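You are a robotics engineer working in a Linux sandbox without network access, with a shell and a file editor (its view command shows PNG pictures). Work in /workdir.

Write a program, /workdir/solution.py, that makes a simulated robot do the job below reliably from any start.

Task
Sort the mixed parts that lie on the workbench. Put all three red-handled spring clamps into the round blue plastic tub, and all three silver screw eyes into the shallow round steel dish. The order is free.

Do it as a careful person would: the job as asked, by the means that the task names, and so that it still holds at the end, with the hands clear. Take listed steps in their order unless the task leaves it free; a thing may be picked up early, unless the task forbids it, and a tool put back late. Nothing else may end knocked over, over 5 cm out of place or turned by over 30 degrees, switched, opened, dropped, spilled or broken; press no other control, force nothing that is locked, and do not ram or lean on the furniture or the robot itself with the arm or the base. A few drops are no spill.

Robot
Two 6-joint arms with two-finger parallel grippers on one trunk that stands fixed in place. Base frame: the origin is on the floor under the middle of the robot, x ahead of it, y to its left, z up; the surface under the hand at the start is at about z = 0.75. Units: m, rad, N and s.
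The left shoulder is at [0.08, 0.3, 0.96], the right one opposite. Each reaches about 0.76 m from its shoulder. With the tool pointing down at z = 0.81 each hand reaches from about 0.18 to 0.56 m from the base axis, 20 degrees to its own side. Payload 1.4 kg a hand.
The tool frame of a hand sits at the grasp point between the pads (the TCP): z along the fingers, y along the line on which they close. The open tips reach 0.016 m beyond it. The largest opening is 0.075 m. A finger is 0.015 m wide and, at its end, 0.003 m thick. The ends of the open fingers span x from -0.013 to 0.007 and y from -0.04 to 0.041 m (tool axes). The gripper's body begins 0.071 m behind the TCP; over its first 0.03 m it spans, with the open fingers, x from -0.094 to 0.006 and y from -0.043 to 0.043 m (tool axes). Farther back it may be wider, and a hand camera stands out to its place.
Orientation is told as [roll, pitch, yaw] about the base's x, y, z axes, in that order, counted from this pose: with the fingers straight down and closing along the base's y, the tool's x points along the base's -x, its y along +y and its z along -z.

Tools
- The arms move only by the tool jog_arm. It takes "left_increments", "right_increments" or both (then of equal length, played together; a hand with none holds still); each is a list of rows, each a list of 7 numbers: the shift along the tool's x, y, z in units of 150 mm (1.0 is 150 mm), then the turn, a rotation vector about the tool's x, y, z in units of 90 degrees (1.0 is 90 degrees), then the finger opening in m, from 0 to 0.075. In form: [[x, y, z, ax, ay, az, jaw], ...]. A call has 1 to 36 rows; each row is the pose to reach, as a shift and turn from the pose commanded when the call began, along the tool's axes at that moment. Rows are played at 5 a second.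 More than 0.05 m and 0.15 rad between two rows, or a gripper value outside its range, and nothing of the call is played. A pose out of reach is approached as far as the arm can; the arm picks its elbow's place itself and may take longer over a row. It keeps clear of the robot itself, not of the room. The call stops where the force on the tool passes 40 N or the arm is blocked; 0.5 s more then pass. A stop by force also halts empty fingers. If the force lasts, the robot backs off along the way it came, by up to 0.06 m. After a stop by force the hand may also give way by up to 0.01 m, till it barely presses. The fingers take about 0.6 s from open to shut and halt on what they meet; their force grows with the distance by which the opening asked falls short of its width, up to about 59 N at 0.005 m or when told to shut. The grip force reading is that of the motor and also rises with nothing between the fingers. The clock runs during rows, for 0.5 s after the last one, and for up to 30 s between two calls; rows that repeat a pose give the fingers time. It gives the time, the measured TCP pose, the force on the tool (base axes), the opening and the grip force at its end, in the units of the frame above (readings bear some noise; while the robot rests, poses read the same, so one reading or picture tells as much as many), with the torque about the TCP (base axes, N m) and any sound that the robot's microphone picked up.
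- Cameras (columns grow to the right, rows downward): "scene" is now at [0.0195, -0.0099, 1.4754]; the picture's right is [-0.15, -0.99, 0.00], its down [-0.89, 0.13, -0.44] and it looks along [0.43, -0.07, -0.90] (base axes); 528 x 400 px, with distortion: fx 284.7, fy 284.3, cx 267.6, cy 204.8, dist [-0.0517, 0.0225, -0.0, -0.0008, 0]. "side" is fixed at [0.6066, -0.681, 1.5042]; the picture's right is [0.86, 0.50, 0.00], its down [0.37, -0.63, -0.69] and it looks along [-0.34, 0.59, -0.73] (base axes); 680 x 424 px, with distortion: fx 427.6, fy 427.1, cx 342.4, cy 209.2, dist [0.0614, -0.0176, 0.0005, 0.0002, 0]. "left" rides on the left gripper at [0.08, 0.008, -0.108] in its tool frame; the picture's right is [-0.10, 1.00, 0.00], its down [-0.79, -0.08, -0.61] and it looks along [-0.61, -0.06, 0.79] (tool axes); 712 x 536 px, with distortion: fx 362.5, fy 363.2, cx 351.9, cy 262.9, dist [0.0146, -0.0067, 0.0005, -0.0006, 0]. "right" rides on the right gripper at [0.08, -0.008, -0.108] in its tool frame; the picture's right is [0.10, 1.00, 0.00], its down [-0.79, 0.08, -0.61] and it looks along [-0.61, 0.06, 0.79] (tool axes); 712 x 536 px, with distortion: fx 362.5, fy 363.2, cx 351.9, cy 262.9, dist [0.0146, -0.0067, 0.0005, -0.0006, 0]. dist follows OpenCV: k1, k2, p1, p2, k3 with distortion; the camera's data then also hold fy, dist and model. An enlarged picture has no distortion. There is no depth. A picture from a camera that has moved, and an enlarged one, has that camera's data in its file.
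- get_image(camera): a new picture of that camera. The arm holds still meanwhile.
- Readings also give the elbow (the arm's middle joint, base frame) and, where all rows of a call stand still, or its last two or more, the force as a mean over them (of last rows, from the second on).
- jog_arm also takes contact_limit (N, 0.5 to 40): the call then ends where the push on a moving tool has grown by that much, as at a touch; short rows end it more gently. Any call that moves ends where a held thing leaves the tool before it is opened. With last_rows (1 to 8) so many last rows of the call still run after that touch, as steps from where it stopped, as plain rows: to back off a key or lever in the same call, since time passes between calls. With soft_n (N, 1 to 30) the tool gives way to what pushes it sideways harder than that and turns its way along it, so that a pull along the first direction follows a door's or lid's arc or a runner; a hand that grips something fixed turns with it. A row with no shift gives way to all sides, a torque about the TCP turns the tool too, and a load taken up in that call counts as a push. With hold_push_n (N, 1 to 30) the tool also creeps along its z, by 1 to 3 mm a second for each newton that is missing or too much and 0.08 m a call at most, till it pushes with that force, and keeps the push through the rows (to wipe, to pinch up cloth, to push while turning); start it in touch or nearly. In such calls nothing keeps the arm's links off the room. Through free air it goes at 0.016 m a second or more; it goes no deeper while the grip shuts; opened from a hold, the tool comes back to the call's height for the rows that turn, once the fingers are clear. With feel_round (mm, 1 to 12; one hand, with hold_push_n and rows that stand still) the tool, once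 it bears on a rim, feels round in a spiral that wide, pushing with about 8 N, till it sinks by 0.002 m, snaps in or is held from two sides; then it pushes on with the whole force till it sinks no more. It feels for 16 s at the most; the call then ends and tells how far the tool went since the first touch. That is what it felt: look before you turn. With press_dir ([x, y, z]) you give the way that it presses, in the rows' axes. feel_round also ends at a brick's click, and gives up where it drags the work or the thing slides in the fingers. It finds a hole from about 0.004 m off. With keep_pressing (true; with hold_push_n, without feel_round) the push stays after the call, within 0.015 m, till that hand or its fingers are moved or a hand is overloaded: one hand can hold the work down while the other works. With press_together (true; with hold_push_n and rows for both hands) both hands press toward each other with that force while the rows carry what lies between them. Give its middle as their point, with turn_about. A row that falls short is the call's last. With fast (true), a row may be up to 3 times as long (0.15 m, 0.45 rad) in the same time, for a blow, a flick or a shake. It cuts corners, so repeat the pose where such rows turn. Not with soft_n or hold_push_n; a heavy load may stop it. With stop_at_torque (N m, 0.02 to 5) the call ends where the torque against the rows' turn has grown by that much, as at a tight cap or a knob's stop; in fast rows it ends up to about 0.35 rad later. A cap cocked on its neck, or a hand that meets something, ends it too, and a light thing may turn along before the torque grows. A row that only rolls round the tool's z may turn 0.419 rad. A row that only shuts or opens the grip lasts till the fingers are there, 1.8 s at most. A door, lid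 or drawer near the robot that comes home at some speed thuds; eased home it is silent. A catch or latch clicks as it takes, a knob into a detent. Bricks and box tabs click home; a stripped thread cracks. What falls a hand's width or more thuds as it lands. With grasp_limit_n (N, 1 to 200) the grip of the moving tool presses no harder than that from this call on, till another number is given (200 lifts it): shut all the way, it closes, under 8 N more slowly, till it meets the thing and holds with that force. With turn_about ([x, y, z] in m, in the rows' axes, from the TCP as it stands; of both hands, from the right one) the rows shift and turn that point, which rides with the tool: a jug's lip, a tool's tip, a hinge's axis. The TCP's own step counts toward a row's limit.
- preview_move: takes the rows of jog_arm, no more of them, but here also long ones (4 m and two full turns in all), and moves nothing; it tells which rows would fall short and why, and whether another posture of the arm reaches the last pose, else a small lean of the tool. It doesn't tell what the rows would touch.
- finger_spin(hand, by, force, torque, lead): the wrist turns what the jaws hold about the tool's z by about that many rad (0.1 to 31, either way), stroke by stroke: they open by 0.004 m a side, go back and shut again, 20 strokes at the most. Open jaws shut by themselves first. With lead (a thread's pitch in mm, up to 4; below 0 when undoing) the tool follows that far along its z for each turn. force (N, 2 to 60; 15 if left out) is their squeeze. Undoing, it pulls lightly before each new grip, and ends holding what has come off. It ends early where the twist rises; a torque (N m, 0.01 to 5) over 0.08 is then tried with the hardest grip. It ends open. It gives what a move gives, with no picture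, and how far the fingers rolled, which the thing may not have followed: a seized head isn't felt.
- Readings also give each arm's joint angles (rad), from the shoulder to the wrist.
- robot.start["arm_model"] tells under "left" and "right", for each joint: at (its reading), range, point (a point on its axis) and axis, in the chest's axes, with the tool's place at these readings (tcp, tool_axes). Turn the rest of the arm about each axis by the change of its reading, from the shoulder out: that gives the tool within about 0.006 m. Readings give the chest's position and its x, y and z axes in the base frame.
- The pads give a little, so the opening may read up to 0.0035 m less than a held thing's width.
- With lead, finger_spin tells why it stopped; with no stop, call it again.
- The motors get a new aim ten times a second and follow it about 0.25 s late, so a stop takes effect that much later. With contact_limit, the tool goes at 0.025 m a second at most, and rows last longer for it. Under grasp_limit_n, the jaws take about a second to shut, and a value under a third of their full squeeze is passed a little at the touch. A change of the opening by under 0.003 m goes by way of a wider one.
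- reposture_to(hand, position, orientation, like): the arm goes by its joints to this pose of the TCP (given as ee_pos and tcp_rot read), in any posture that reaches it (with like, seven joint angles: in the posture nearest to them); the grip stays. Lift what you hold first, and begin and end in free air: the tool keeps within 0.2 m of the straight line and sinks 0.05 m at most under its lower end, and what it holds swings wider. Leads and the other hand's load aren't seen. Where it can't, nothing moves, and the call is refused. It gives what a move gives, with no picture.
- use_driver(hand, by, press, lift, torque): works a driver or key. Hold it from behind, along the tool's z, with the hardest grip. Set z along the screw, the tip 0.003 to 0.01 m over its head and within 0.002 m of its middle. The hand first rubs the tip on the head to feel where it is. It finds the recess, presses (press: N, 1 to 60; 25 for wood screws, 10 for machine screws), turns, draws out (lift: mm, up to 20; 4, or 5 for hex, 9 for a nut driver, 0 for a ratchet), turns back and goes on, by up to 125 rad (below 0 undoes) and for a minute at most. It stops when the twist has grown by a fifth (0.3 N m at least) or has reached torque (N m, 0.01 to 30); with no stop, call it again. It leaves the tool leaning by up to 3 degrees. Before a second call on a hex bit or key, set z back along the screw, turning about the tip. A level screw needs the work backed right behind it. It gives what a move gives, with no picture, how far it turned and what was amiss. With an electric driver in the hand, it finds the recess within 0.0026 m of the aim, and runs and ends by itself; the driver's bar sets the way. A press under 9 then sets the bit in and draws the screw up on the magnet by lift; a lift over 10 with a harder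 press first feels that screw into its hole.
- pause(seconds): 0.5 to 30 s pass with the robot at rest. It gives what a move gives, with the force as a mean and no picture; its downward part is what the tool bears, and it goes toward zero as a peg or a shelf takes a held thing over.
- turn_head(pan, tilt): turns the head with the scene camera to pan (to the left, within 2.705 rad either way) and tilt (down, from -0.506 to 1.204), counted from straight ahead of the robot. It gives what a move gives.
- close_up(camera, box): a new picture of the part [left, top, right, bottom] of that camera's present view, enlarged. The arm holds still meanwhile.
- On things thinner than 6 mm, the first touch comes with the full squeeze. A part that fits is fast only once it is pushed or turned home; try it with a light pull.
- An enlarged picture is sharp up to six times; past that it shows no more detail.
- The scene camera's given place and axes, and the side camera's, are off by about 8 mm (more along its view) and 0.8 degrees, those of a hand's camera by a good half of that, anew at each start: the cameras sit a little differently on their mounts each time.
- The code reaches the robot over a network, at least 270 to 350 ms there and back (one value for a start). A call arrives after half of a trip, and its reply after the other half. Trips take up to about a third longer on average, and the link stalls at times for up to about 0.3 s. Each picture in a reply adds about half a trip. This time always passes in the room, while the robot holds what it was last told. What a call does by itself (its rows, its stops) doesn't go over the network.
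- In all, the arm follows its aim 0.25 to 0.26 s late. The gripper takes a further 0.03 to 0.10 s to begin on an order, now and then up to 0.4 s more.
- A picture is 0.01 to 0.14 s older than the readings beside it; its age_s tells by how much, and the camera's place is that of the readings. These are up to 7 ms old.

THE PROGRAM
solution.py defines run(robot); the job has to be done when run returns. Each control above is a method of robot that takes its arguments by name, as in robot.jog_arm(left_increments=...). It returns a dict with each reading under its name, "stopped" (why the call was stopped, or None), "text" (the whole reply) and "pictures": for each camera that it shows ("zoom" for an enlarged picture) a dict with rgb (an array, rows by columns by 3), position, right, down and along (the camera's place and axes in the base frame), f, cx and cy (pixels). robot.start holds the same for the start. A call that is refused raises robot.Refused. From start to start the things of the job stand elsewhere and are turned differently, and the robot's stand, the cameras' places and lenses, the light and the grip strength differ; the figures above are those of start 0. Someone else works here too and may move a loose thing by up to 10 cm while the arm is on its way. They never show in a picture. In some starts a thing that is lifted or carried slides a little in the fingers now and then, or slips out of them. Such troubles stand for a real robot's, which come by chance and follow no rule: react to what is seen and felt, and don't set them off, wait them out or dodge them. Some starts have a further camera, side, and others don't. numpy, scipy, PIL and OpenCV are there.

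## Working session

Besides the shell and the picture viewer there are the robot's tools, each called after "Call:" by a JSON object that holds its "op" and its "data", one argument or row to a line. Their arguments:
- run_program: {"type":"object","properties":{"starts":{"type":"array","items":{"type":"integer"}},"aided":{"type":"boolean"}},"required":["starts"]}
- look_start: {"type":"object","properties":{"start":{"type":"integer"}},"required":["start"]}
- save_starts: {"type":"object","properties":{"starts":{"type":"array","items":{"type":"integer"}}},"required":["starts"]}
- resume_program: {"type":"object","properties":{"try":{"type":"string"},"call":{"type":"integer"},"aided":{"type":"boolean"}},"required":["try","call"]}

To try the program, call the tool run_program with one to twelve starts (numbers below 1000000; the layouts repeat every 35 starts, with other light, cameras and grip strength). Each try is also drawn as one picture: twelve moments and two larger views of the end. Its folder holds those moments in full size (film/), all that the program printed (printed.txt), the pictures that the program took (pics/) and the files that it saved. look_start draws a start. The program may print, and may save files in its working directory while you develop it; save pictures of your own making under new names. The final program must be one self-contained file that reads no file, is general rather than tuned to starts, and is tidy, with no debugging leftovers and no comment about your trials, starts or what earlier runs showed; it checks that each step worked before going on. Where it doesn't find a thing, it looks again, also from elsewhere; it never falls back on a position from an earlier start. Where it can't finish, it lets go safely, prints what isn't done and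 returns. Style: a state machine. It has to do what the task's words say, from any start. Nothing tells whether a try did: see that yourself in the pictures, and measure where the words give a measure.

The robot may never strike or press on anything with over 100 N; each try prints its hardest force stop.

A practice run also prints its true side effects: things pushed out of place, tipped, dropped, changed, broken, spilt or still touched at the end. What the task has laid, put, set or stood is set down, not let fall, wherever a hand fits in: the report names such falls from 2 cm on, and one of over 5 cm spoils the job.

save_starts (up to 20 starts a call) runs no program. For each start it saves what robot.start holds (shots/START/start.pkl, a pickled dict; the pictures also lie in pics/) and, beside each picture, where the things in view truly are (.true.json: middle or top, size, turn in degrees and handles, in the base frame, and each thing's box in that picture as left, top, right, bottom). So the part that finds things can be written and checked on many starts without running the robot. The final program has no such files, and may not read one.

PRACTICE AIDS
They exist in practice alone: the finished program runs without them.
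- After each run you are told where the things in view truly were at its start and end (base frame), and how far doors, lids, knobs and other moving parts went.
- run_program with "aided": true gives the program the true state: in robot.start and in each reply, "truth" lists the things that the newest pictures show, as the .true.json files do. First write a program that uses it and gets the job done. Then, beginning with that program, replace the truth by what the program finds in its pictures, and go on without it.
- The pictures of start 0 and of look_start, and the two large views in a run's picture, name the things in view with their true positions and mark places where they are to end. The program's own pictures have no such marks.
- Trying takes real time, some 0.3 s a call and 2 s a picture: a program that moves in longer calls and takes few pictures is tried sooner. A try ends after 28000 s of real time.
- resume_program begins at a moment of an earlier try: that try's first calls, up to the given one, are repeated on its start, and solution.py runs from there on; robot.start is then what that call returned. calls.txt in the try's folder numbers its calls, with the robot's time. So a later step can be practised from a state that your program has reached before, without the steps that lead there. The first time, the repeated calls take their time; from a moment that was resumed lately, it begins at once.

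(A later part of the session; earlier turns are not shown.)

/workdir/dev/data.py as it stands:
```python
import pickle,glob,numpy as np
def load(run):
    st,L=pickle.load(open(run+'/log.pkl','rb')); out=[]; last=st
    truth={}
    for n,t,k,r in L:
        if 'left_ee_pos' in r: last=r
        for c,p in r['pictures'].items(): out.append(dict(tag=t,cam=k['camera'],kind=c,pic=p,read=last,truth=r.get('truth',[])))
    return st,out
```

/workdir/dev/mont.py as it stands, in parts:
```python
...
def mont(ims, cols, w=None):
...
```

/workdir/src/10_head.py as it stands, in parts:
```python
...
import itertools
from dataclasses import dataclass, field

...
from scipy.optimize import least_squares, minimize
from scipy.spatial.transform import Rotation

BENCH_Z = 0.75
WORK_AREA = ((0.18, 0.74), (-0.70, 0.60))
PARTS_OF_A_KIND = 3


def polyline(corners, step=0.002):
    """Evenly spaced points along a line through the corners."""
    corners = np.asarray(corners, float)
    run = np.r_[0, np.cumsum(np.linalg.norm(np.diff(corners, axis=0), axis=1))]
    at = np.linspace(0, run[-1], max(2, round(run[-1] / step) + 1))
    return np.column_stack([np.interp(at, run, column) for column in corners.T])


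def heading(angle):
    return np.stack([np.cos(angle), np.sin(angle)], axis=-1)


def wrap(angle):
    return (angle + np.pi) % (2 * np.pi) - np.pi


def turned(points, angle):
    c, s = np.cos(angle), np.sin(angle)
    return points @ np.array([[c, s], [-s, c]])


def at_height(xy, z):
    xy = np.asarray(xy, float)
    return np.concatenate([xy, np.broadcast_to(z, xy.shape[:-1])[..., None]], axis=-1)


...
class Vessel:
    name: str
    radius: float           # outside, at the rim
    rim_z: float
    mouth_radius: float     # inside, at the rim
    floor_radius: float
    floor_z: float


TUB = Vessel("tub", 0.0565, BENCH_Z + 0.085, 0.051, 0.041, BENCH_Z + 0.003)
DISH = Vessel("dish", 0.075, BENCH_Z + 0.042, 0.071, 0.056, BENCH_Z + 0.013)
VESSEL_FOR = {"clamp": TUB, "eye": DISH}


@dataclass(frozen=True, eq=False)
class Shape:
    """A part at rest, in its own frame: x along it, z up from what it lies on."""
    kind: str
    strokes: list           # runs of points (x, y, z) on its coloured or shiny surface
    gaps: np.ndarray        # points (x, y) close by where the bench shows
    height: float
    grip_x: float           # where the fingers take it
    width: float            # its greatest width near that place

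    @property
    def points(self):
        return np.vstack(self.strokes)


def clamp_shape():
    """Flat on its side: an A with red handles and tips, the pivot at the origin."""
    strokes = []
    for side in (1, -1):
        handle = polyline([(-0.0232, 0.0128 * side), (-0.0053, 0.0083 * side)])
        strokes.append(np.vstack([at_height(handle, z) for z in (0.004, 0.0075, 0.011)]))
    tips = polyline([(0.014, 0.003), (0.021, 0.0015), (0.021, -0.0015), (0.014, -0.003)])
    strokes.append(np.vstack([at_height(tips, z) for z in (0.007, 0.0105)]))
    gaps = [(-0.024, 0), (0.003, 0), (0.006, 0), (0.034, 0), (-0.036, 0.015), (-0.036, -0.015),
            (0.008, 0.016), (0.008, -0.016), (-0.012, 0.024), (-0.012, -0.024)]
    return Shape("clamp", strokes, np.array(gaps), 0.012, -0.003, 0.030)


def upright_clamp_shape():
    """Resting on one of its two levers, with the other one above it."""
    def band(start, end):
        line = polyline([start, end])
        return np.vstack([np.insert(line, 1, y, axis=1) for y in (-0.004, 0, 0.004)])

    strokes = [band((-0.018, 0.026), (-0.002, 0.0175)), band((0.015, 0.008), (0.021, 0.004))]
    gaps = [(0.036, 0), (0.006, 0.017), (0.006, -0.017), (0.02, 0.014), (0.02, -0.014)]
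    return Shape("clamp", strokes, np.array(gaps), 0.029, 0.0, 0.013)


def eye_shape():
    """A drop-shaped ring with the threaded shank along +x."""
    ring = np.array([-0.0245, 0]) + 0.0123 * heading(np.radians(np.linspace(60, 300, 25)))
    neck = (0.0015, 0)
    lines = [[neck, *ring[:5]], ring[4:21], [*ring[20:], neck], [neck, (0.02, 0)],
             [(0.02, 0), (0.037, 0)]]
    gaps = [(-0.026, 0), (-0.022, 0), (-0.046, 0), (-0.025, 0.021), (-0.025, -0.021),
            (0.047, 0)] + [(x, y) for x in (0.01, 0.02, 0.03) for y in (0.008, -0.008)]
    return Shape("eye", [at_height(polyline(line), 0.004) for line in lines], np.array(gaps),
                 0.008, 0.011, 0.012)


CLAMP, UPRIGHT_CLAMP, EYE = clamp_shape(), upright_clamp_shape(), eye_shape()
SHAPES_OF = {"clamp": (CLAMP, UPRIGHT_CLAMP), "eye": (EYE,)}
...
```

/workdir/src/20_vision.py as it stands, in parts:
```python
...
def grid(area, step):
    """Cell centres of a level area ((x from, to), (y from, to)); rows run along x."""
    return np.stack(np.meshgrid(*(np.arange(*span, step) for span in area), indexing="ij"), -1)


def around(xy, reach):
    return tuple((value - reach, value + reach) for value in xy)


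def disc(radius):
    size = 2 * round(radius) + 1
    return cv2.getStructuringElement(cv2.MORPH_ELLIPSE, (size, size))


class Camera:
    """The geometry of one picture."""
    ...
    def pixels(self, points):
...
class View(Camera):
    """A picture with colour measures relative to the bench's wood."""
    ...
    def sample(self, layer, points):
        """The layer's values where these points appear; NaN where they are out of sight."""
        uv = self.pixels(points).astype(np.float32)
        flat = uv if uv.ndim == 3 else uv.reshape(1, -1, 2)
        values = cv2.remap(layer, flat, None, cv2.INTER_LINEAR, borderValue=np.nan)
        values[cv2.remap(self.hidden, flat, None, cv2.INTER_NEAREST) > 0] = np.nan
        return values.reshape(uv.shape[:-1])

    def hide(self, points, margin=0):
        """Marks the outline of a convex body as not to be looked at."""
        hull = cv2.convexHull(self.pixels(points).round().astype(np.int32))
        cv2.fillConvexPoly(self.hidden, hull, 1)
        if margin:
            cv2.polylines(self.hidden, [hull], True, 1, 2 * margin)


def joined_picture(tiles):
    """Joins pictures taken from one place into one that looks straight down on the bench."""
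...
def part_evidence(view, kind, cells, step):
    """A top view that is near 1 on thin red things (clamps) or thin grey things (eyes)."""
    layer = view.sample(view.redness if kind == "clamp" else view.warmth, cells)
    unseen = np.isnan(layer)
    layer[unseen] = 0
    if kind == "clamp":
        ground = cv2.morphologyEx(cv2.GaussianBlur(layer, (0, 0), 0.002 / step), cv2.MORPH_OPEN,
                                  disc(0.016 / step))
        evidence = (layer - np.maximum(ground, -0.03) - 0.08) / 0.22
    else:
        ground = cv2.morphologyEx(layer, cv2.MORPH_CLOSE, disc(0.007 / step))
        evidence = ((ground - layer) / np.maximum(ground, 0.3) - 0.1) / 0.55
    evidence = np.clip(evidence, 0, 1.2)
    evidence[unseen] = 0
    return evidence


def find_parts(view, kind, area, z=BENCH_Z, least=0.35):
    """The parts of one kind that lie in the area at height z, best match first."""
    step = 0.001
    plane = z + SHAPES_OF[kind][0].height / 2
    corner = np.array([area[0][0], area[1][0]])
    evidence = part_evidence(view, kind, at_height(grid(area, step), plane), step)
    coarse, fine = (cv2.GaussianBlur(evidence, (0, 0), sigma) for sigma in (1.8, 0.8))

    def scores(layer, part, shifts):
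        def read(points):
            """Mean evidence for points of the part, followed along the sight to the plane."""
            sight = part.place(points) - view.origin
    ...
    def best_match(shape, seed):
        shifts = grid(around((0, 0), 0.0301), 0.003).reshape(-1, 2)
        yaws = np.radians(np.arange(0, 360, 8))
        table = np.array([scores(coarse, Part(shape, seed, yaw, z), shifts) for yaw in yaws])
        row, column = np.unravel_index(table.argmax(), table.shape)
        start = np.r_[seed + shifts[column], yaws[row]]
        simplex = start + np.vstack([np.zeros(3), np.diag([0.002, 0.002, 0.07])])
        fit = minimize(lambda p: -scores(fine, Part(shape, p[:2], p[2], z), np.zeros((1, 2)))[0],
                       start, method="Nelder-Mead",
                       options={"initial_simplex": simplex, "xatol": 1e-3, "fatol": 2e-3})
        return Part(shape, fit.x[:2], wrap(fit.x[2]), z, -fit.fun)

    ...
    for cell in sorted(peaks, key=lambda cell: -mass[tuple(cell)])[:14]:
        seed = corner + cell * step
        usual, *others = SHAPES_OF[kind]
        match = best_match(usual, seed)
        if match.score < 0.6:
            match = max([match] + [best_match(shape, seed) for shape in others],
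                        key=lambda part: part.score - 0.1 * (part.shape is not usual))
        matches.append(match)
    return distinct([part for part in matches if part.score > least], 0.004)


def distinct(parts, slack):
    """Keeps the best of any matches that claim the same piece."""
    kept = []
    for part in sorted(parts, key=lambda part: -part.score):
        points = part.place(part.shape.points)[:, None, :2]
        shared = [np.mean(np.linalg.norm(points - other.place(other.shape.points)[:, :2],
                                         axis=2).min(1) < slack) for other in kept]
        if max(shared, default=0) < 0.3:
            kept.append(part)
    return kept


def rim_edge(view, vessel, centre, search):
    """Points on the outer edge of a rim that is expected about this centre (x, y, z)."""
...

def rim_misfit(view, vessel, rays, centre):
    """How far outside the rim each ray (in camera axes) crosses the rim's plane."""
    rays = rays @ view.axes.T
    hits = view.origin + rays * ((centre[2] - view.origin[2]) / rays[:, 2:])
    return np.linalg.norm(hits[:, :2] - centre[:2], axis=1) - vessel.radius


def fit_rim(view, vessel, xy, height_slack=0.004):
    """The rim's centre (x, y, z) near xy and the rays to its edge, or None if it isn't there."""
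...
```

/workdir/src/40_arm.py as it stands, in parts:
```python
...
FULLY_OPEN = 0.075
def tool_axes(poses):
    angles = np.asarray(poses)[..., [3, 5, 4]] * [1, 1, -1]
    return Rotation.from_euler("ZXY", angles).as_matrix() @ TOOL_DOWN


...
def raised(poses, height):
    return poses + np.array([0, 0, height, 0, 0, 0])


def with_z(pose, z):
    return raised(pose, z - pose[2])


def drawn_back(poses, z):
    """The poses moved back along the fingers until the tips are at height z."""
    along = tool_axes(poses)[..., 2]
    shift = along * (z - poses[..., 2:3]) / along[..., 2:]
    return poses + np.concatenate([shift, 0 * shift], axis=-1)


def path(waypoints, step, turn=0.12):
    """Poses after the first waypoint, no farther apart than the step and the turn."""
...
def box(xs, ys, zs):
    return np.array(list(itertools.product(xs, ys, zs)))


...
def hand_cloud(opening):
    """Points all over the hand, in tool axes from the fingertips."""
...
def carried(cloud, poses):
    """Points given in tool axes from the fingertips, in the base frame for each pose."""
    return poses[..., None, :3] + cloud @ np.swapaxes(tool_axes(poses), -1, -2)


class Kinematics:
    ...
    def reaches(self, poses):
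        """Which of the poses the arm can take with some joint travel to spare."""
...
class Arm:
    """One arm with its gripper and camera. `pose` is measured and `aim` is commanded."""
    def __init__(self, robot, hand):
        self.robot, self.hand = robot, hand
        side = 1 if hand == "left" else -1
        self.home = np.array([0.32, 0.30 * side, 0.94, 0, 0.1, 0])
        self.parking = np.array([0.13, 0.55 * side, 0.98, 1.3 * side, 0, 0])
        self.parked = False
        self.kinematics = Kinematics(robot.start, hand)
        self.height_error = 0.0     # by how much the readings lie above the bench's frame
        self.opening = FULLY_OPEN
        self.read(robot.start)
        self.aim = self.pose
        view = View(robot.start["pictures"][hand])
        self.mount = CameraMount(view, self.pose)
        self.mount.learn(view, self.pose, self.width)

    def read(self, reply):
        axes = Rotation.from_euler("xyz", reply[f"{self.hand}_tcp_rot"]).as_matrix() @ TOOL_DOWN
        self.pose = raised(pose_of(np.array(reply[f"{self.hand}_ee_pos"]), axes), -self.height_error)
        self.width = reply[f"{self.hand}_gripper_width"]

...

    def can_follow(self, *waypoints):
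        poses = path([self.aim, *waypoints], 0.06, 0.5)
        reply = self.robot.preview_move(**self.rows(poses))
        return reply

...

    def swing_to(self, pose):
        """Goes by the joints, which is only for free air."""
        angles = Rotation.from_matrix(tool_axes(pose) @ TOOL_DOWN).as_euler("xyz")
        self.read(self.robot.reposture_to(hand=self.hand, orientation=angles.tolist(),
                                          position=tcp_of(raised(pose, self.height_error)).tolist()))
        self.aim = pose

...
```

```bash
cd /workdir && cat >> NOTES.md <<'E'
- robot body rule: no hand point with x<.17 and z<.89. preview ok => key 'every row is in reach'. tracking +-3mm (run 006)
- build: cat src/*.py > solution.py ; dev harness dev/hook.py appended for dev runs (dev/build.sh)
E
python - <<'E'
s=open('/workdir/src/10_head.py').read()
s=s.replace("from scipy.spatial.transform import Rotation","from scipy.spatial import cKDTree\nfrom scipy.spatial.transform import Rotation")
s=s.replace("from dataclasses import dataclass, field","from dataclasses import dataclass, replace")
s=s.replace("BENCH_Z = 0.75\n","BENCH_Z = 0.75\nFOAM_Z = BENCH_Z + 0.04\nTRAVEL_Z = BENCH_Z + 0.125\n")
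s=s.replace('''    floor_z: float


TUB''','''    floor_z: float

    def outline(self, xy):
        ring = heading(np.linspace(0, 2 * np.pi, 48))
        return np.vstack([at_height(xy + self.radius * ring, self.rim_z),
                          at_height(xy + (self.floor_radius + 0.005) * ring, BENCH_Z)])


TUB''')
s=s.replace('''VESSEL_FOR = {"clamp": TUB, "eye": DISH}


''','''

''')
s=s.replace('''    kind: str
    strokes''','''    strokes''').replace('''    width: float            # its greatest width near that place
''','')
s=s.replace('Shape("clamp", strokes, np.array(gaps), 0.012, -0.003, 0.030)','Shape(strokes, np.array(gaps), 0.012, -0.003)')
s=s.replace('Shape("clamp", strokes, np.array(gaps), 0.029, 0.0, 0.013)','Shape(strokes, np.array(gaps), 0.029, 0.0)')
s=s.replace('''Shape("eye", [at_height(polyline(line), 0.004) for line in lines], np.array(gaps),
                 0.008, 0.011, 0.012)''','''Shape([at_height(polyline(line), 0.004) for line in lines], np.array(gaps), 0.008, 0.012)''')
s=s[:s.index('CLAMP, UPRIGHT_CLAMP, EYE =')]+'''@dataclass(frozen=True, eq=False)
class Kind:
    name: str
    vessel: Vessel
    shapes: tuple           # the usual way of lying comes first
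    scores: tuple           # of a match that is worth a closer look, and of a sure one
    openings: tuple         # of the fingers as they come down on it
    snug_opening: float     # just clear of it
    held_widths: tuple      # the least and the most that a good grip reads
    lanes: tuple            # sideways places in the vessel for the first, second and third


CLAMP = Kind("spring clamp", TUB, (clamp_shape(), upright_clamp_shape()), (0.3, 0.5),
             (0.05, 0.04, 0.033), 0.031, (0.008, 0.024), (0, 0, 0))
EYE = Kind("screw eye", DISH, (eye_shape(),), (0.5, 0.8),
           (0.036, 0.026, 0.018), 0.014, (0.0025, 0.009), (0.018, -0.018, 0))
KINDS = (CLAMP, EYE)


@dataclass(frozen=True, eq=False)
class Part:
    kind: Kind
    shape: Shape
    xy: np.ndarray
    yaw: float
    z: float                # height of what it lies on
    score: float = 1.0

    @property
    def grip(self):
        return self.xy + self.shape.grip_x * heading(self.yaw)

    @property
    def points(self):
        return self.place(np.vstack(self.shape.strokes))

    def place(self, points):
        """Points of its shape in the base frame."""
        return at_height(self.xy + turned(points[:, :2], self.yaw), self.z + points[:, 2])


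'''
s=s.replace('''
    @property
    def points(self):
        return np.vstack(self.strokes)
''','')
s=s.replace('''def turned(points''','''def distance(a, b):
    return np.linalg.norm(a - b, axis=-1)


def turned(points''')
open('/workdir/src/10_head.py','w').write(s)

s=open('/workdir/src/20_vision.py').read()
s=s.replace('kind == "clamp"','kind is CLAMP').replace('SHAPES_OF[kind]','kind.shapes')
s=s.replace('def find_parts(view, kind, area, z=BENCH_Z, least=0.35):','def find_parts(view, kind, area, z=BENCH_Z):')
s=s.replace('Part(shape,','Part(kind, shape,').replace('part.score > least], 0.004)','part.score > kind.scores[0]])').replace('def distinct(parts, slack):','def distinct(parts):')
s=s.replace('''        points = part.place(part.shape.points)[:, None, :2]
        shared = [np.mean(np.linalg.norm(points - other.place(other.shape.points)[:, :2],
                                         axis=2).min(1) < slack) for other in kept]
''','''        shared = [np.mean(distance(part.points[:, None, :2], other.points[:, :2]).min(1) < 0.004)
                  for other in kept]
''')
s=s[:s.index('def rim_misfit')]+'''def fit_rim(view, vessel, xy, height_slack):
    """The centre (x, y, z) of the vessel's rim near xy, or None if it isn't there."""
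    def misfit(centre):
        hits = view.origin + sights * (centre[2] - view.origin[2]) / sights[:, 2:]
        return distance(hits[:, :2], centre[:2]) - vessel.radius

    centre = np.r_[xy, vessel.rim_z]
    for search in (0.010, 0.004):
        sights = rim_edge(view, vessel, centre, search) - view.origin
        if len(sights) < 40:
            return None
        centre = least_squares(
            lambda c: np.r_[misfit(c) / 0.001, (c[2] - vessel.rim_z) / height_slack],
            centre, loss="cauchy", x_scale=0.001).x
    on_rim = np.abs(misfit(centre)) < 0.002
    if on_rim.sum() < max(40, 0.6 * len(sights)) or abs(centre[2] - vessel.rim_z) > 0.025:
        return None
    return centre


def lip_blueness(view, vessel, centre):
    """How much bluer a rim is than the wall inside it."""
    spokes = heading(np.linspace(0, 2 * np.pi, 60))
    lip, wall = (view.sample(view.saturation, centre + at_height(spokes * radius, 0))
                 for radius in (vessel.radius - 0.0025, vessel.radius - 0.014))
    seen = ~np.isnan(lip + wall)
    return np.median((wall - lip)[seen]) if seen.any() else 0.0


def find_vessel(view, vessel, area, height_slack=0.005):
    """Looks for a grey disc of the vessel's size, with a blue lip if it is the tub."""
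    step = 0.002
    margin = vessel.radius + 0.02
    cells = grid([(low - margin, high + margin) for low, high in area], step)
    points = at_height(cells, vessel.rim_z)
    grey = np.nan_to_num(np.clip((0.3 - view.sample(view.warmth, points)) / 0.12, -1, 1))
    radius = np.linalg.norm(grid(around((0, 0), margin), step) + step / 2, axis=-1)
    inside = (radius < vessel.radius - 0.003) & (radius > vessel.radius * 0.6)
    outside = (radius > vessel.radius + 0.003) & (radius < vessel.radius + 0.016)
    kernel = (inside / inside.sum() - outside / outside.sum()).astype(np.float32)
    match = cv2.filter2D(grey, -1, kernel, borderType=cv2.BORDER_CONSTANT)
    peaks = np.argwhere((match == ndimage.maximum_filter(match, 21)) & (match > 0.5))
    for cell in sorted(peaks, key=lambda cell: -match[tuple(cell)])[:4]:
        centre = fit_rim(view, vessel, cells[tuple(cell)], height_slack)
        if centre is not None and (lip_blueness(view, vessel, centre) > 0.06) == (vessel is TUB):
            return centre
    return None


'''
open('/workdir/src/20_vision.py','w').write(s)

s=open('/workdir/src/40_arm.py').read()
old=s[s.index('    def can_follow'):s.index('    def swing_to')]
new='''    def correct_height(self, error):
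        """Takes in that something of known height was met this much higher than expected."""
        self.height_error += error
        self.pose, self.aim = raised(self.pose, -error), raised(self.aim, -error)

    def can_follow(self, *waypoints):
        rows = self.rows(path([self.aim, *waypoints], 0.06, 0.5))
        return f"{self.hand} hand would fall short" not in self.robot.preview_move(**rows)

    def play(self, poses, **options):
        """Plays the poses; False if the robot stopped on the way."""
        for first in range(0, len(poses), 24):
            piece = poses[first:first + 24]
            reply = self.robot.jog_arm(**self.rows(piece), **options)
            self.read(reply)
            if reply["stopped"]:
                line = np.linspace([self.aim, *piece[:-1]], piece, 10).reshape(-1, 6)
                self.aim = line[distance(line[:, :3], self.pose[:3]).argmin()]
                return False
            self.aim = piece[-1]
        return True

    def move(self, *waypoints):
        return self.play(path([self.aim, *waypoints], 0.03))

    def feel_to(self, goal, force):
        """Goes slowly to the goal; False if something solid is in the way."""
        aim = self.aim + goal - self.pose
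        for attempt in range(4):
            before = self.pose
            if self.play(path([self.aim, aim], 0.005), contact_limit=force):
                return True
            # The joints' friction can feel like a touch; a real one also stops the next push.
            if attempt and distance(before[:3], self.pose[:3]) < 0.002:
                break
        return False

    def settle(self, goal):
        """Works off what friction and weight leave between the hand and the goal."""
        for _ in range(4):
            error = goal - self.pose
            large = np.abs(error) > (0.0015, 0.0015, 0.005, 0.03, 0.04, 0.04)
            if not large.any():
                break
            large[:2] = True
            if not self.move(self.aim + error * large):
                break

    def set_fingers(self, opening):
        self.opening = opening
        self.play([self.aim] * 2)

    @property
    def holds(self):
        return self.opening == 0 and self.width > 0.002

    def rise(self):
        if self.aim[2] < TRAVEL_Z - 0.005:
            self.move(with_z(self.aim, TRAVEL_Z))

    def park(self):
        """Takes the arm out of the head camera's view."""
        if not self.parked:
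            self.rise()
            self.move(self.home)
            self.swing_to(self.parking)
            self.parked = True

    def unpark(self):
        if self.parked:
            self.swing_to(self.home)
            self.parked = False

'''
s=s.replace(old,new)
open('/workdir/src/40_arm.py','w').write(s)
E
cat > src/50_scene.py <<'E'
# ----------------------------------------------------------------------------------------------
# What is known of the bench, and where the hand has room
# ----------------------------------------------------------------------------------------------

MAP_STEP = 0.003
POST_SIDE_Y = -0.3      # fixtures to the right of this may be tall; trays and foam are low


def signed_distances(mask):
    if not mask.any():
        return np.ones(mask.shape)
    return (ndimage.distance_transform_edt(~mask) - ndimage.distance_transform_edt(mask)) * MAP_STEP


def gap_to_block(side, above):
    """Distance to a block from a point that lies this far beside it and above it."""
    return np.where((side > 0) & (above > 0), np.hypot(side, above), np.maximum(side, above))


class Scene:
    """The vessels, the loose parts and the fixtures, mapped from the head camera's top view."""

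    def __init__(self, view, vessels):
        self.vessels = dict(vessels)
        self.corner = np.array([span[0] for span in WORK_AREA])
        self.find_vessels(view, WORK_AREA, 1e-4)
        self.map_fixtures(view)
        self.parts = self.find_loose_parts(view, WORK_AREA)

    def find_vessels(self, view, area, height_slack=0.005):
        for vessel in (TUB, DISH):
            centre = find_vessel(view, vessel, area, height_slack)
            if centre is not None:
                self.vessels[vessel] = centre[:2]

    def map_fixtures(self, view):
        cells = grid(WORK_AREA, MAP_STEP)
        unmarked = view.hidden.copy()
        for vessel, xy in self.vessels.items():
            view.hide(vessel.outline(xy), 8)
        warmth = view.sample(view.warmth, at_height(cells, BENCH_Z))
        redness = view.sample(cv2.GaussianBlur(view.redness, (0, 0), 2), at_height(cells, FOAM_Z))
        view.hidden = unmarked

        wood = ndimage.binary_opening(warmth > 0.35, disc(3))
        behind_front_edge = np.logical_or.accumulate(wood, axis=0)
        grey = ndimage.binary_opening((warmth < 0.27) & behind_front_edge, disc(3))
        blobs, _ = ndimage.label(grey)
        fixtures = np.isin(blobs, blobs[cells[..., 0] > WORK_AREA[0][1] - 0.05]) & grey
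        tall = fixtures & (cells[..., 1] < POST_SIDE_Y)
        for rows in range(1, round(0.035 / MAP_STEP) + 1):
            tall &= np.roll(fixtures, rows, axis=0)

        foam = np.zeros(grey.shape, np.uint8)
        yellow = ndimage.binary_opening((redness < -0.11) & behind_front_edge, disc(3))
        blobs, count = ndimage.label(yellow & ~fixtures)
        for label in range(1, count + 1):
            if (blobs == label).sum() * MAP_STEP ** 2 > 0.001:
                foam[blobs == label] = 1
        if foam.any():
            cv2.fillConvexPoly(foam, cv2.convexHull(cv2.findNonZero(foam)), 1)

        self.to_foam = signed_distances(foam > 0)
        self.to_fixtures = signed_distances(fixtures)
        self.to_tall = signed_distances(tall)
        self.to_edge = signed_distances(~behind_front_edge)

    def lookup(self, layer, xy):
        cell = np.round((xy - self.corner) / MAP_STEP).astype(int)
        return layer[np.clip(cell[..., 0], 0, layer.shape[0] - 1),
                     np.clip(cell[..., 1], 0, layer.shape[1] - 1)]

    def find_loose_parts(self, view, area):
        """All parts in the area that aren't in their own vessel, each on what it lies on."""
        def at_level(part, z):
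            xy = view.origin[:2] + (part.xy - view.origin[:2]) * (
                (view.origin[2] - z) / (view.origin[2] - part.z))
            return replace(part, xy=xy, z=z)

        parts = []
        for kind in KINDS:
            if kind.vessel in self.vessels:
                view.hide(kind.vessel.outline(self.vessels[kind.vessel]), 3)
            for part in find_parts(view, kind, area):
                in_dish, on_foam = at_level(part, DISH.floor_z), at_level(part, FOAM_Z)
                if DISH in self.vessels and distance(in_dish.xy, self.vessels[DISH]) < 0.06:
                    parts.append(in_dish)
                elif self.lookup(self.to_foam, on_foam.xy) < -0.005:
                    parts.append(on_foam)
                elif min(self.lookup(self.to_fixtures, part.xy),
                         self.lookup(self.to_edge, part.xy)) > -0.003:
                    parts.append(part)
        return parts

    def shift(self, offset):
        """Moves the whole map, to bring it in line with what a hand's camera sees."""
        self.corner = self.corner + offset
        self.vessels = {vessel: xy + offset for vessel, xy in self.vessels.items()}
        self.parts = [replace(part, xy=part.xy + offset) for part in self.parts]

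    def vessel_at(self, xy):
        return next((vessel for vessel, centre in self.vessels.items()
                     if distance(xy, centre) < vessel.floor_radius + 0.004), None)

    def room(self, poses, cloud, floor_z=BENCH_Z, inside=None):
        """For each pose, the least gap between the cloud's points and anything but parts."""
        points = carried(cloud, poses)
        xy, z = points[..., :2], points[..., 2]
        from_tips = np.linalg.norm(cloud, axis=1)
        gaps = [np.where(from_tips > 0.07, z - floor_z, 1),
                gap_to_block(xy[..., 0] - 0.155, z - 0.865),    # the robot's own body
                self.lookup(self.to_tall, xy) - 0.01]
        if floor_z < FOAM_Z:
            gaps.append(gap_to_block(self.lookup(np.minimum(self.to_foam, self.to_fixtures), xy),
                                     z - FOAM_Z))
        for vessel, centre in self.vessels.items():
            radius = distance(xy, centre)
            side = radius - vessel.radius
            if vessel is inside:
                wall = np.interp(z, (vessel.floor_z, vessel.rim_z),
                                 (vessel.floor_radius, vessel.mouth_radius))
                side = np.where(side > 0.025, side, wall - radius)
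            gaps.append(gap_to_block(side, z - vessel.rim_z))
        # The hand's true direction is a few degrees off, which counts more away from the tips.
        return (np.min(gaps, axis=0) - 0.04 * from_tips).min(-1)

    def wrist_room(self, arm, poses):
        """The gap between tall fixtures and the wrist's motor, which juts out from the arm."""
        wrist = carried(np.array([[-0.044, 0, -0.18]]), poses)[..., 0, :2]
        motor = wrist + 0.08 * heading(arm.kinematics.bearing(wrist))
        return self.lookup(self.to_tall, motor) - 0.05

    def room_by_parts(self, poses, cloud):
        """For each pose, the least gap between the cloud's low points and any loose part."""
        if not self.parts:
            return np.ones(len(poses))
        tree = cKDTree(np.vstack([part.points for part in self.parts]))
        gaps, _ = tree.query(carried(cloud[cloud[:, 2] > -0.04], poses), distance_upper_bound=0.03)
        return np.minimum(gaps.min(-1), 0.03) - 0.003


E
cat > src/60_plan.py <<'E'
# ----------------------------------------------------------------------------------------------
# Choosing how to take a part and how to set it down
# ----------------------------------------------------------------------------------------------

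HOVER = 0.03
SIGHT_LINE = polyline([(0, 0, -0.004), (0.08, 0, -0.124 - HOVER)], 0.01)
TILTS = (-0.3, -0.1, 0.1, 0.22, 0.34, 0.46, 0.58, 0.7)


def shortage(gap, wanted):
    return (np.maximum(wanted - gap, 0) / wanted) ** 2


def cheapest(arm, costs, *pose_sets):
    """The index of the cheapest option whose poses the arm reaches with a little to spare."""
    order = np.argsort(costs)[:np.isfinite(costs).sum()]
    for first in range(0, len(order), 150):
        batch = order[first:first + 150]
        for poses in pose_sets:
            stretched = poses[batch]
            stretched[:, :2] += 0.018 * heading(arm.kinematics.bearing(stretched[:, :2]))
            batch = batch[arm.kinematics.reaches(stretched)] if len(batch) else batch
        if len(batch):
            return batch[0]
    return None


@dataclass(frozen=True, eq=False)
class Grasp:
    arm: Arm
    part: Part
    stance: np.ndarray      # twist against the part's axis, tilt and lean; or rows of these
    opening: float
    cost: float = 0.0

    @property
    def pose(self):
        """The hand's pose with the lower fingertip on the surface."""
        twist, tilt, lean = self.stance.T
        bearing = self.arm.kinematics.bearing(self.part.grip)
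        yaw = bearing + wrap(self.part.yaw + twist - bearing)
        z = self.part.z + self.opening / 2 * np.abs(np.sin(lean))
        return np.stack(np.broadcast_arrays(*self.part.grip, z, yaw, tilt, lean), axis=-1)

    @property
    def look(self):
        return drawn_back(self.pose, self.part.z + TRAVEL_Z - BENCH_Z)

    @property
    def load(self):
        """The part's points in tool axes once the fingers have centred and squared it."""
        square = replace(self, stance=np.array([np.pi * round(self.stance[0] / np.pi),
                                                self.stance[1], 0])).pose
        return (self.part.points[::3] - square[:3]) @ tool_axes(square)


def plan_grasp(scene, arm, part, whim=0.0, near=None):
    """The best way for the arm to take the part, or None.

    A whim above zero makes another way likely; near favours ways close to that pose."""
    twists = np.add.outer((0, np.pi), (0, 0.25, -0.25, 0.5, -0.5)).ravel()
    stances = box(twists, TILTS, (0, 0.15, -0.15, 0.3, -0.3, 0.45, -0.45))
    twist, tilt, lean = stances.T
    inside = scene.vessel_at(part.xy)
    plain = (5 * np.sin(twist) ** 2 + 1.2 * np.abs(tilt - 0.12) + 1.5 * np.abs(lean) + 5 * lean ** 2
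             + whim * np.random.default_rng(round(100 * whim)).random(len(stances)))
    options, costs = [], []
    for opening in part.kind.openings:
        options.append(Grasp(arm, part, stances, opening))
        poses, cloud = options[-1].pose, hand_cloud(opening)
        room = np.minimum(scene.room(poses, cloud, part.z, inside), scene.wrist_room(arm, poses))
        cost = (plain + 3 * shortage(room, 0.02)
                + 1.5 * shortage(scene.room_by_parts(poses, cloud), 0.012)
                + 0.8 * (scene.room(poses, SIGHT_LINE, part.z, inside) < 0)
                + 0.15 * np.abs(poses[:, 3] - arm.kinematics.bearing(part.xy)))
        if near is not None:
            cost += 0.6 * np.abs(poses[:, 3:] - near[3:]).sum(1)
        costs.append(np.where(room > -0.004, cost, np.inf))
    costs = np.concatenate(costs)
    best = cheapest(arm, costs, np.vstack([option.pose for option in options]),
                    np.vstack([option.look for option in options]))
    if best is None:
        return None
    option, stance = divmod(best, len(stances))
    return Grasp(arm, part, stances[stance], part.kind.openings[option], costs[best])


@dataclass(frozen=True, eq=False)
class Release:
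    vessel: Vessel          # None for the bench
    pose: np.ndarray
    cost: float

    @property
    def floor_z(self):
        return self.vessel.floor_z if self.vessel else BENCH_Z

    @property
    def look(self):
        return with_z(self.pose, TRAVEL_Z)


def plan_release(scene, grasp, vessel, spots, spot_costs, heights):
    """The best pose for setting the held part down at one of the spots, or None."""
    arm = grasp.arm
    floor_z = vessel.floor_z if vessel else BENCH_Z
    options = np.array(list(itertools.product(range(len(spots)), heights, (0, 0.6, -0.6), TILTS[2:])))
    spot, (height, turn, tilt) = options[:, 0].astype(int), options[:, 1:].T
    poses = np.column_stack([spots[spot], floor_z + height,
                             arm.kinematics.bearing(spots[spot]) + turn, tilt, 0 * tilt])
    cloud = np.vstack([hand_cloud(grasp.part.kind.snug_opening), grasp.load])
    room = np.minimum(scene.room(poses, cloud, floor_z, vessel), scene.wrist_room(arm, poses))
    costs = (spot_costs[spot] + 40 * height + np.abs(turn) + 0.7 * np.abs(tilt - grasp.stance[1])
             + 3 * shortage(room, 0.012) + 3 * shortage(scene.room_by_parts(poses, cloud), 0.02))
    costs[room < 0] = np.inf
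    best = cheapest(arm, costs, poses, with_z(poses, TRAVEL_Z))
    return None if best is None else Release(vessel, poses[best], costs[best])


def plan_into_vessel(scene, grasp, lane):
    vessel = grasp.part.kind.vessel
    centre = scene.vessels[vessel]
    bearing = grasp.arm.kinematics.bearing(centre)
    if vessel is TUB:
        # The gripper's body is wider than the tub, so the tips stop short of the floor.
        offsets = grid(((-0.008, 0.021), (0, 1e-3)), 0.004).reshape(-1, 2)
        heights = (0.008, 0.012, 0.016, 0.02, 0.026, 0.033, 0.04)
    else:
        offsets = grid(((-0.018, 0.019), (-0.018, 0.019)), 0.006).reshape(-1, 2)
        heights = (0, 0.015)
    return plan_release(scene, grasp, vessel, centre + turned(offsets, bearing),
                        15 * np.abs(offsets[:, 1] - lane), heights)


def plan_onto_bench(scene, grasp):
    """A free place on the bench, as far as possible within reach of both arms."""
    spots = grid(((0.3, 0.52), (-0.42, 0.43)), 0.035).reshape(-1, 2)
    spots = spots[scene.lookup(scene.to_edge, spots) > 0.05]
    crowding = shortage(scene.room(np.pad(at_height(spots, BENCH_Z), ((0, 0), (0, 3))),
                                   np.zeros((1, 3))), 0.07)
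    return plan_release(scene, grasp, None, spots,
                        8 * distance(spots, np.array([0.36, 0])) + 4 * crowding, (0,))


def plan_lookout(scene, arm, xy):
    """A pose from which the arm's camera has a free view of the bench at xy, or None."""
    turn, tilt = box(np.linspace(-1.6, 1.6, 9), (-0.2, 0, 0.2, 0.4, 0.6), [0]).T[:2]
    aimed = np.column_stack([np.tile([*xy, BENCH_Z], (len(turn), 1)),
                             arm.kinematics.bearing(xy) + turn, tilt, 0 * tilt])
    poses = drawn_back(aimed, TRAVEL_Z + 0.03)
    sight = polyline([(0, 0, -0.004), (0.08, 0, -0.28)], 0.01)
    room = np.minimum(scene.room(poses, hand_cloud(FULLY_OPEN)), scene.wrist_room(arm, poses))
    costs = 0.2 * np.abs(turn) + np.abs(tilt) + shortage(scene.room(aimed, sight), 0.02)
    best = cheapest(arm, np.where(room > 0.025, costs, np.inf), poses)
    return None if best is None else poses[best]


E
cat > src/70_states.py <<'E'
# ----------------------------------------------------------------------------------------------
# The state machine
# ----------------------------------------------------------------------------------------------

class State(enum.Enum):
    SURVEY = enum.auto()        # map the bench with the head camera
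    CHOOSE = enum.auto()        # pick the next part, the arm and the grasp
    SEARCH = enum.auto()        # look for what is missing with a hand camera
    APPROACH = enum.auto()      # go over the part and find it again
    DESCEND = enum.auto()       # come down until the fingertips stand astride it
    GRIP = enum.auto()          # shut the fingers and lift
    CARRY = enum.auto()         # go over the vessel and find it again
    SET_ASIDE = enum.auto()     # go over a free place on the bench instead
    LOWER = enum.auto()         # set the part down
    RELEASE = enum.auto()       # let go and draw back
    FINISH = enum.auto()        # clear the hands and report
    DONE = enum.auto()


class Sorter:
    MOST_STEPS = 300
    MOST_SETBACKS = 5           # with a part that stays in one place

    def __init__(self, robot):
        self.robot = robot
        self.arms = [Arm(robot, "right"), Arm(robot, "left")]
        self.scene = self.grasp = self.release = None
        self.sorted = dict.fromkeys(KINDS, 0)
        self.setbacks = []      # the parts as they lay when a try on them failed
        self.lookouts = None    # places still to be searched
        self.repeats = 0        # of steps within the present try

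    def run(self):
        state = State.SURVEY
        for step in itertools.count():
            if state is State.DONE:
                return
            if step >= self.MOST_STEPS and state is State.SURVEY:
                state = State.FINISH
            try:
                state = getattr(self, state.name.lower())()
            except self.robot.Refused as refusal:
                print(f"The robot refused a call: {refusal}")
                state = State.DONE if state is State.FINISH else State.FINISH

    # -- helpers -------------------------------------------------------------------------------

    def setback(self, reason):
        """Ends a try whose hand is empty."""
        print(f"{self.grasp.part.kind.name}: {reason}")
        self.setbacks.append(self.grasp.part)
        return State.SURVEY

    def setbacks_with(self, part):
        return sum(other.kind is part.kind and distance(other.xy, part.xy) < 0.035
                   for other in self.setbacks)

    def may_repeat(self):
        self.repeats += 1
        return self.repeats <= 4

    def candidates(self):
        """The sure parts, and doubtful ones for as many as are still missing."""
        found = []
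        for kind in KINDS:
            parts = [part for part in self.scene.parts if part.kind is kind
                     and self.setbacks_with(part) < (self.MOST_SETBACKS
                                                     if part.score > kind.scores[1] else 2)]
            parts.sort(key=lambda part: -part.score)
            found += [part for rank, part in enumerate(parts) if part.score > kind.scores[1]
                      or rank < PARTS_OF_A_KIND - self.sorted[kind]]
        return found

    def lane(self, kind):
        return kind.lanes[self.sorted[kind] % PARTS_OF_A_KIND]

    def bring_out(self, arm):
        for other in self.arms:
            if other is not arm:
                other.park()
        arm.unpark()

    def travel(self, arm, goal):
        """Crosses the bench above everything low, by way of home if the post is in the way."""
        poses = np.vstack([arm.aim, path([arm.aim, goal], 0.02)])
        room = np.minimum(self.scene.room(poses, hand_cloud(arm.opening)),
                          self.scene.wrist_room(arm, poses))
        if room.min() < min(0.015, room[0] - 0.002, room[-1] - 0.002):
            return arm.move(arm.home, goal)
        return arm.move(goal)

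    def find_again(self, view, part, reach):
        """The parts of its kind around where the part was, the likeliest to be it first."""
        tub = self.scene.vessels.get(TUB)
        if tub is not None:
            view.hide(TUB.outline(tub))
        parts = find_parts(view, part.kind, around(part.xy, reach + 0.055), part.z)
        return sorted((seen for seen in parts if distance(seen.xy, part.xy) < reach),
                      key=lambda seen: distance(seen.xy, part.xy) - 0.08 * seen.score
                      + 0.03 * abs(wrap(seen.yaw - part.yaw)))

    def touch_down(self, arm, pose):
        """Lowers the hand until it touches; tells how far above the pose that was."""
        arm.feel_to(with_z(np.r_[pose[:2], arm.pose[2:]], pose[2] - 0.03), 5)
        return arm.pose[2] - pose[2]

    # -- states --------------------------------------------------------------------------------

    def survey(self):
        for arm in self.arms:
            arm.park()
        if self.scene is None:
            self.robot.turn_head(pan=0, tilt=1.05)
            self.head = Camera(self.robot.get_image(camera="scene")["pictures"]["scene"])
        tiles = []
        for y in (-0.42, -0.06, 0.3):
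            (left, bottom), (right, top) = self.head.pixels([(x, y, BENCH_Z) for x in WORK_AREA[0]])
            middle, half = (left + right) / 2, (bottom - top) * self.head.size[0] / self.head.size[1] / 2
            frame = np.clip([[middle - half, top], [middle + half, bottom]], 0, self.head.size)
            reply = self.robot.close_up(camera="scene", box=frame.astype(int).ravel().tolist())
            tiles.append(reply["pictures"]["zoom"])
        self.scene = Scene(View(joined_picture(tiles)), self.scene.vessels if self.scene else {})
        return State.CHOOSE

    def choose(self):
        plans = []
        parts = [part for part in self.candidates() if part.kind.vessel in self.scene.vessels]
        for part in sorted(parts, key=lambda part: (self.setbacks_with(part), part.xy[0])):
            setbacks = self.setbacks_with(part)
            for arm in self.arms:
                if distance(part.xy, arm.kinematics.base) > 0.68:
                    continue
                grasp = plan_grasp(self.scene, arm, part, whim=0.6 * setbacks)
                if grasp:
                    release = plan_into_vessel(self.scene, grasp, self.lane(part.kind))
                    plans.append((grasp.cost + setbacks + (release.cost if release else 8), grasp))
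            if any(cost < 3.5 for cost, _ in plans):
                break
        if not plans:
            done = min(self.sorted.values()) >= PARTS_OF_A_KIND
            return State.FINISH if done else State.SEARCH
        self.grasp = min(plans, key=lambda plan: plan[0])[1]
        self.repeats = 0
        return State.APPROACH

    def search(self):
        if self.lookouts is None:
            behind = [xy + (vessel.radius + 0.025) * heading(np.arctan2(xy[1], xy[0]))
                      for vessel, xy in self.scene.vessels.items()]
            self.lookouts = behind + [np.array([0.45, y]) for y in (-0.42, -0.18, 0.1, 0.38)]
        if not self.lookouts:
            return State.FINISH
        xy = self.lookouts.pop(0)
        for arm in sorted(self.arms, key=lambda arm: distance(xy, arm.kinematics.base)):
            pose = plan_lookout(self.scene, arm, xy)
            if pose is not None:
                self.bring_out(arm)
                arm.opening = FULLY_OPEN
                self.travel(arm, pose)
                view = arm.look()
                self.scene.find_vessels(view, around(xy, 0.2))
                self.scene.parts += [part for part in self.scene.find_loose_parts(view, around(xy, 0.2))
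                                     if part.score > part.kind.scores[1]]
                break
        return State.CHOOSE

    def approach(self):
        scene, arm, part = self.scene, self.grasp.arm, self.grasp.part
        self.bring_out(arm)
        if not arm.can_follow(self.grasp.look, self.grasp.pose):
            return self.setback("the arm can't take the planned pose")
        arm.opening = FULLY_OPEN
        if not self.travel(arm, self.grasp.look):
            return self.setback("the arm was stopped on its way")
        view = arm.look()
        scene.find_vessels(view, around(part.xy, 0.16))
        seen = self.find_again(view, part, 0.075)
        if not seen or seen[0].score < part.kind.scores[1] - 0.1:
            return self.setback("it isn't where it was seen")
        offset = seen[0].xy - part.xy
        if np.linalg.norm(offset) < 0.045 and abs(wrap(seen[0].yaw - part.yaw)) < 0.4:
            scene.shift(offset)
            scene.find_vessels(view, around(part.xy, 0.16))
        scene.parts = seen + [other for other in scene.parts if other.kind is not part.kind
                              or distance(other.xy, part.xy) > 0.075]
        grasp = plan_grasp(scene, arm, seen[0], 0.6 * self.setbacks_with(part), near=arm.aim)
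        if grasp is None:
            return self.setback("there is no room to take it")
        self.grasp = grasp
        change = np.abs(grasp.look - arm.aim)
        if (change[:3].max() > 0.05 or change[3:].max() > 0.35) and self.may_repeat():
            return State.APPROACH
        return State.DESCEND

    def descend(self):
        arm = self.grasp.arm
        arm.opening = self.grasp.opening
        arm.move(self.grasp.look)
        if not arm.feel_to(raised(self.grasp.pose, HOVER), 8):
            return self.setback("the hand met something on the way down")
        height = HOVER
        for attempt in range(4):
            seen = self.find_again(arm.look(), self.grasp.part, 0.03)
            if seen:
                self.grasp = replace(self.grasp, part=seen[0])
            pose = self.grasp.pose
            ahead, aside = turned(pose[:2] - arm.pose[:2], -pose[3])
            if attempt and abs(ahead) < 0.0035 and abs(aside) < 0.005 + 0.001 * attempt:
                return State.GRIP
            if attempt:
                arm.move(raised(arm.aim, height))
            arm.settle(raised(pose, height))
            error = self.touch_down(arm, pose)
            if abs(error) > 0.02:
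                return self.setback("the fingertips didn't find the surface")
            arm.correct_height(error)
            height = 0.012
        return self.setback("the fingers didn't come to stand astride it")

    def grip(self):
        grasp = self.grasp
        arm, kind = grasp.arm, grasp.part.kind
        if grasp.stance[2]:
            # On a leaning hand the lower fingertip rises as the fingers close.
            arm.set_fingers(kind.snug_opening)
            self.touch_down(arm, arm.pose)
        arm.set_fingers(0)
        if not kind.held_widths[0] < arm.width < kind.held_widths[1]:
            arm.set_fingers(grasp.opening)
            return self.setback("the fingers didn't get a good hold")
        top = arm.aim + grasp.look - grasp.pose
        if self.scene.lookup(self.scene.to_edge, top[:2]) < 0.05:
            top[:2] = arm.aim[:2]
        arm.move(raised(arm.aim, HOVER), top)
        return State.CARRY if arm.holds else self.setback("it slipped out while being lifted")

    def carry(self):
        scene, grasp = self.scene, self.grasp
        arm, kind = grasp.arm, grasp.part.kind
        release = plan_into_vessel(scene, grasp, self.lane(kind))
        if release is None:
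            return State.SET_ASIDE
        expected = scene.vessels[kind.vessel]
        for look in (release.look, drawn_back(release.look, TRAVEL_Z + 0.1)):
            self.travel(arm, look)
            if not arm.holds:
                return self.setback("it slipped out while being carried")
            view = arm.look()
            view.hide(carried(grasp.load, arm.pose), 12)
            centre = find_vessel(view, kind.vessel, around(expected, 0.13))
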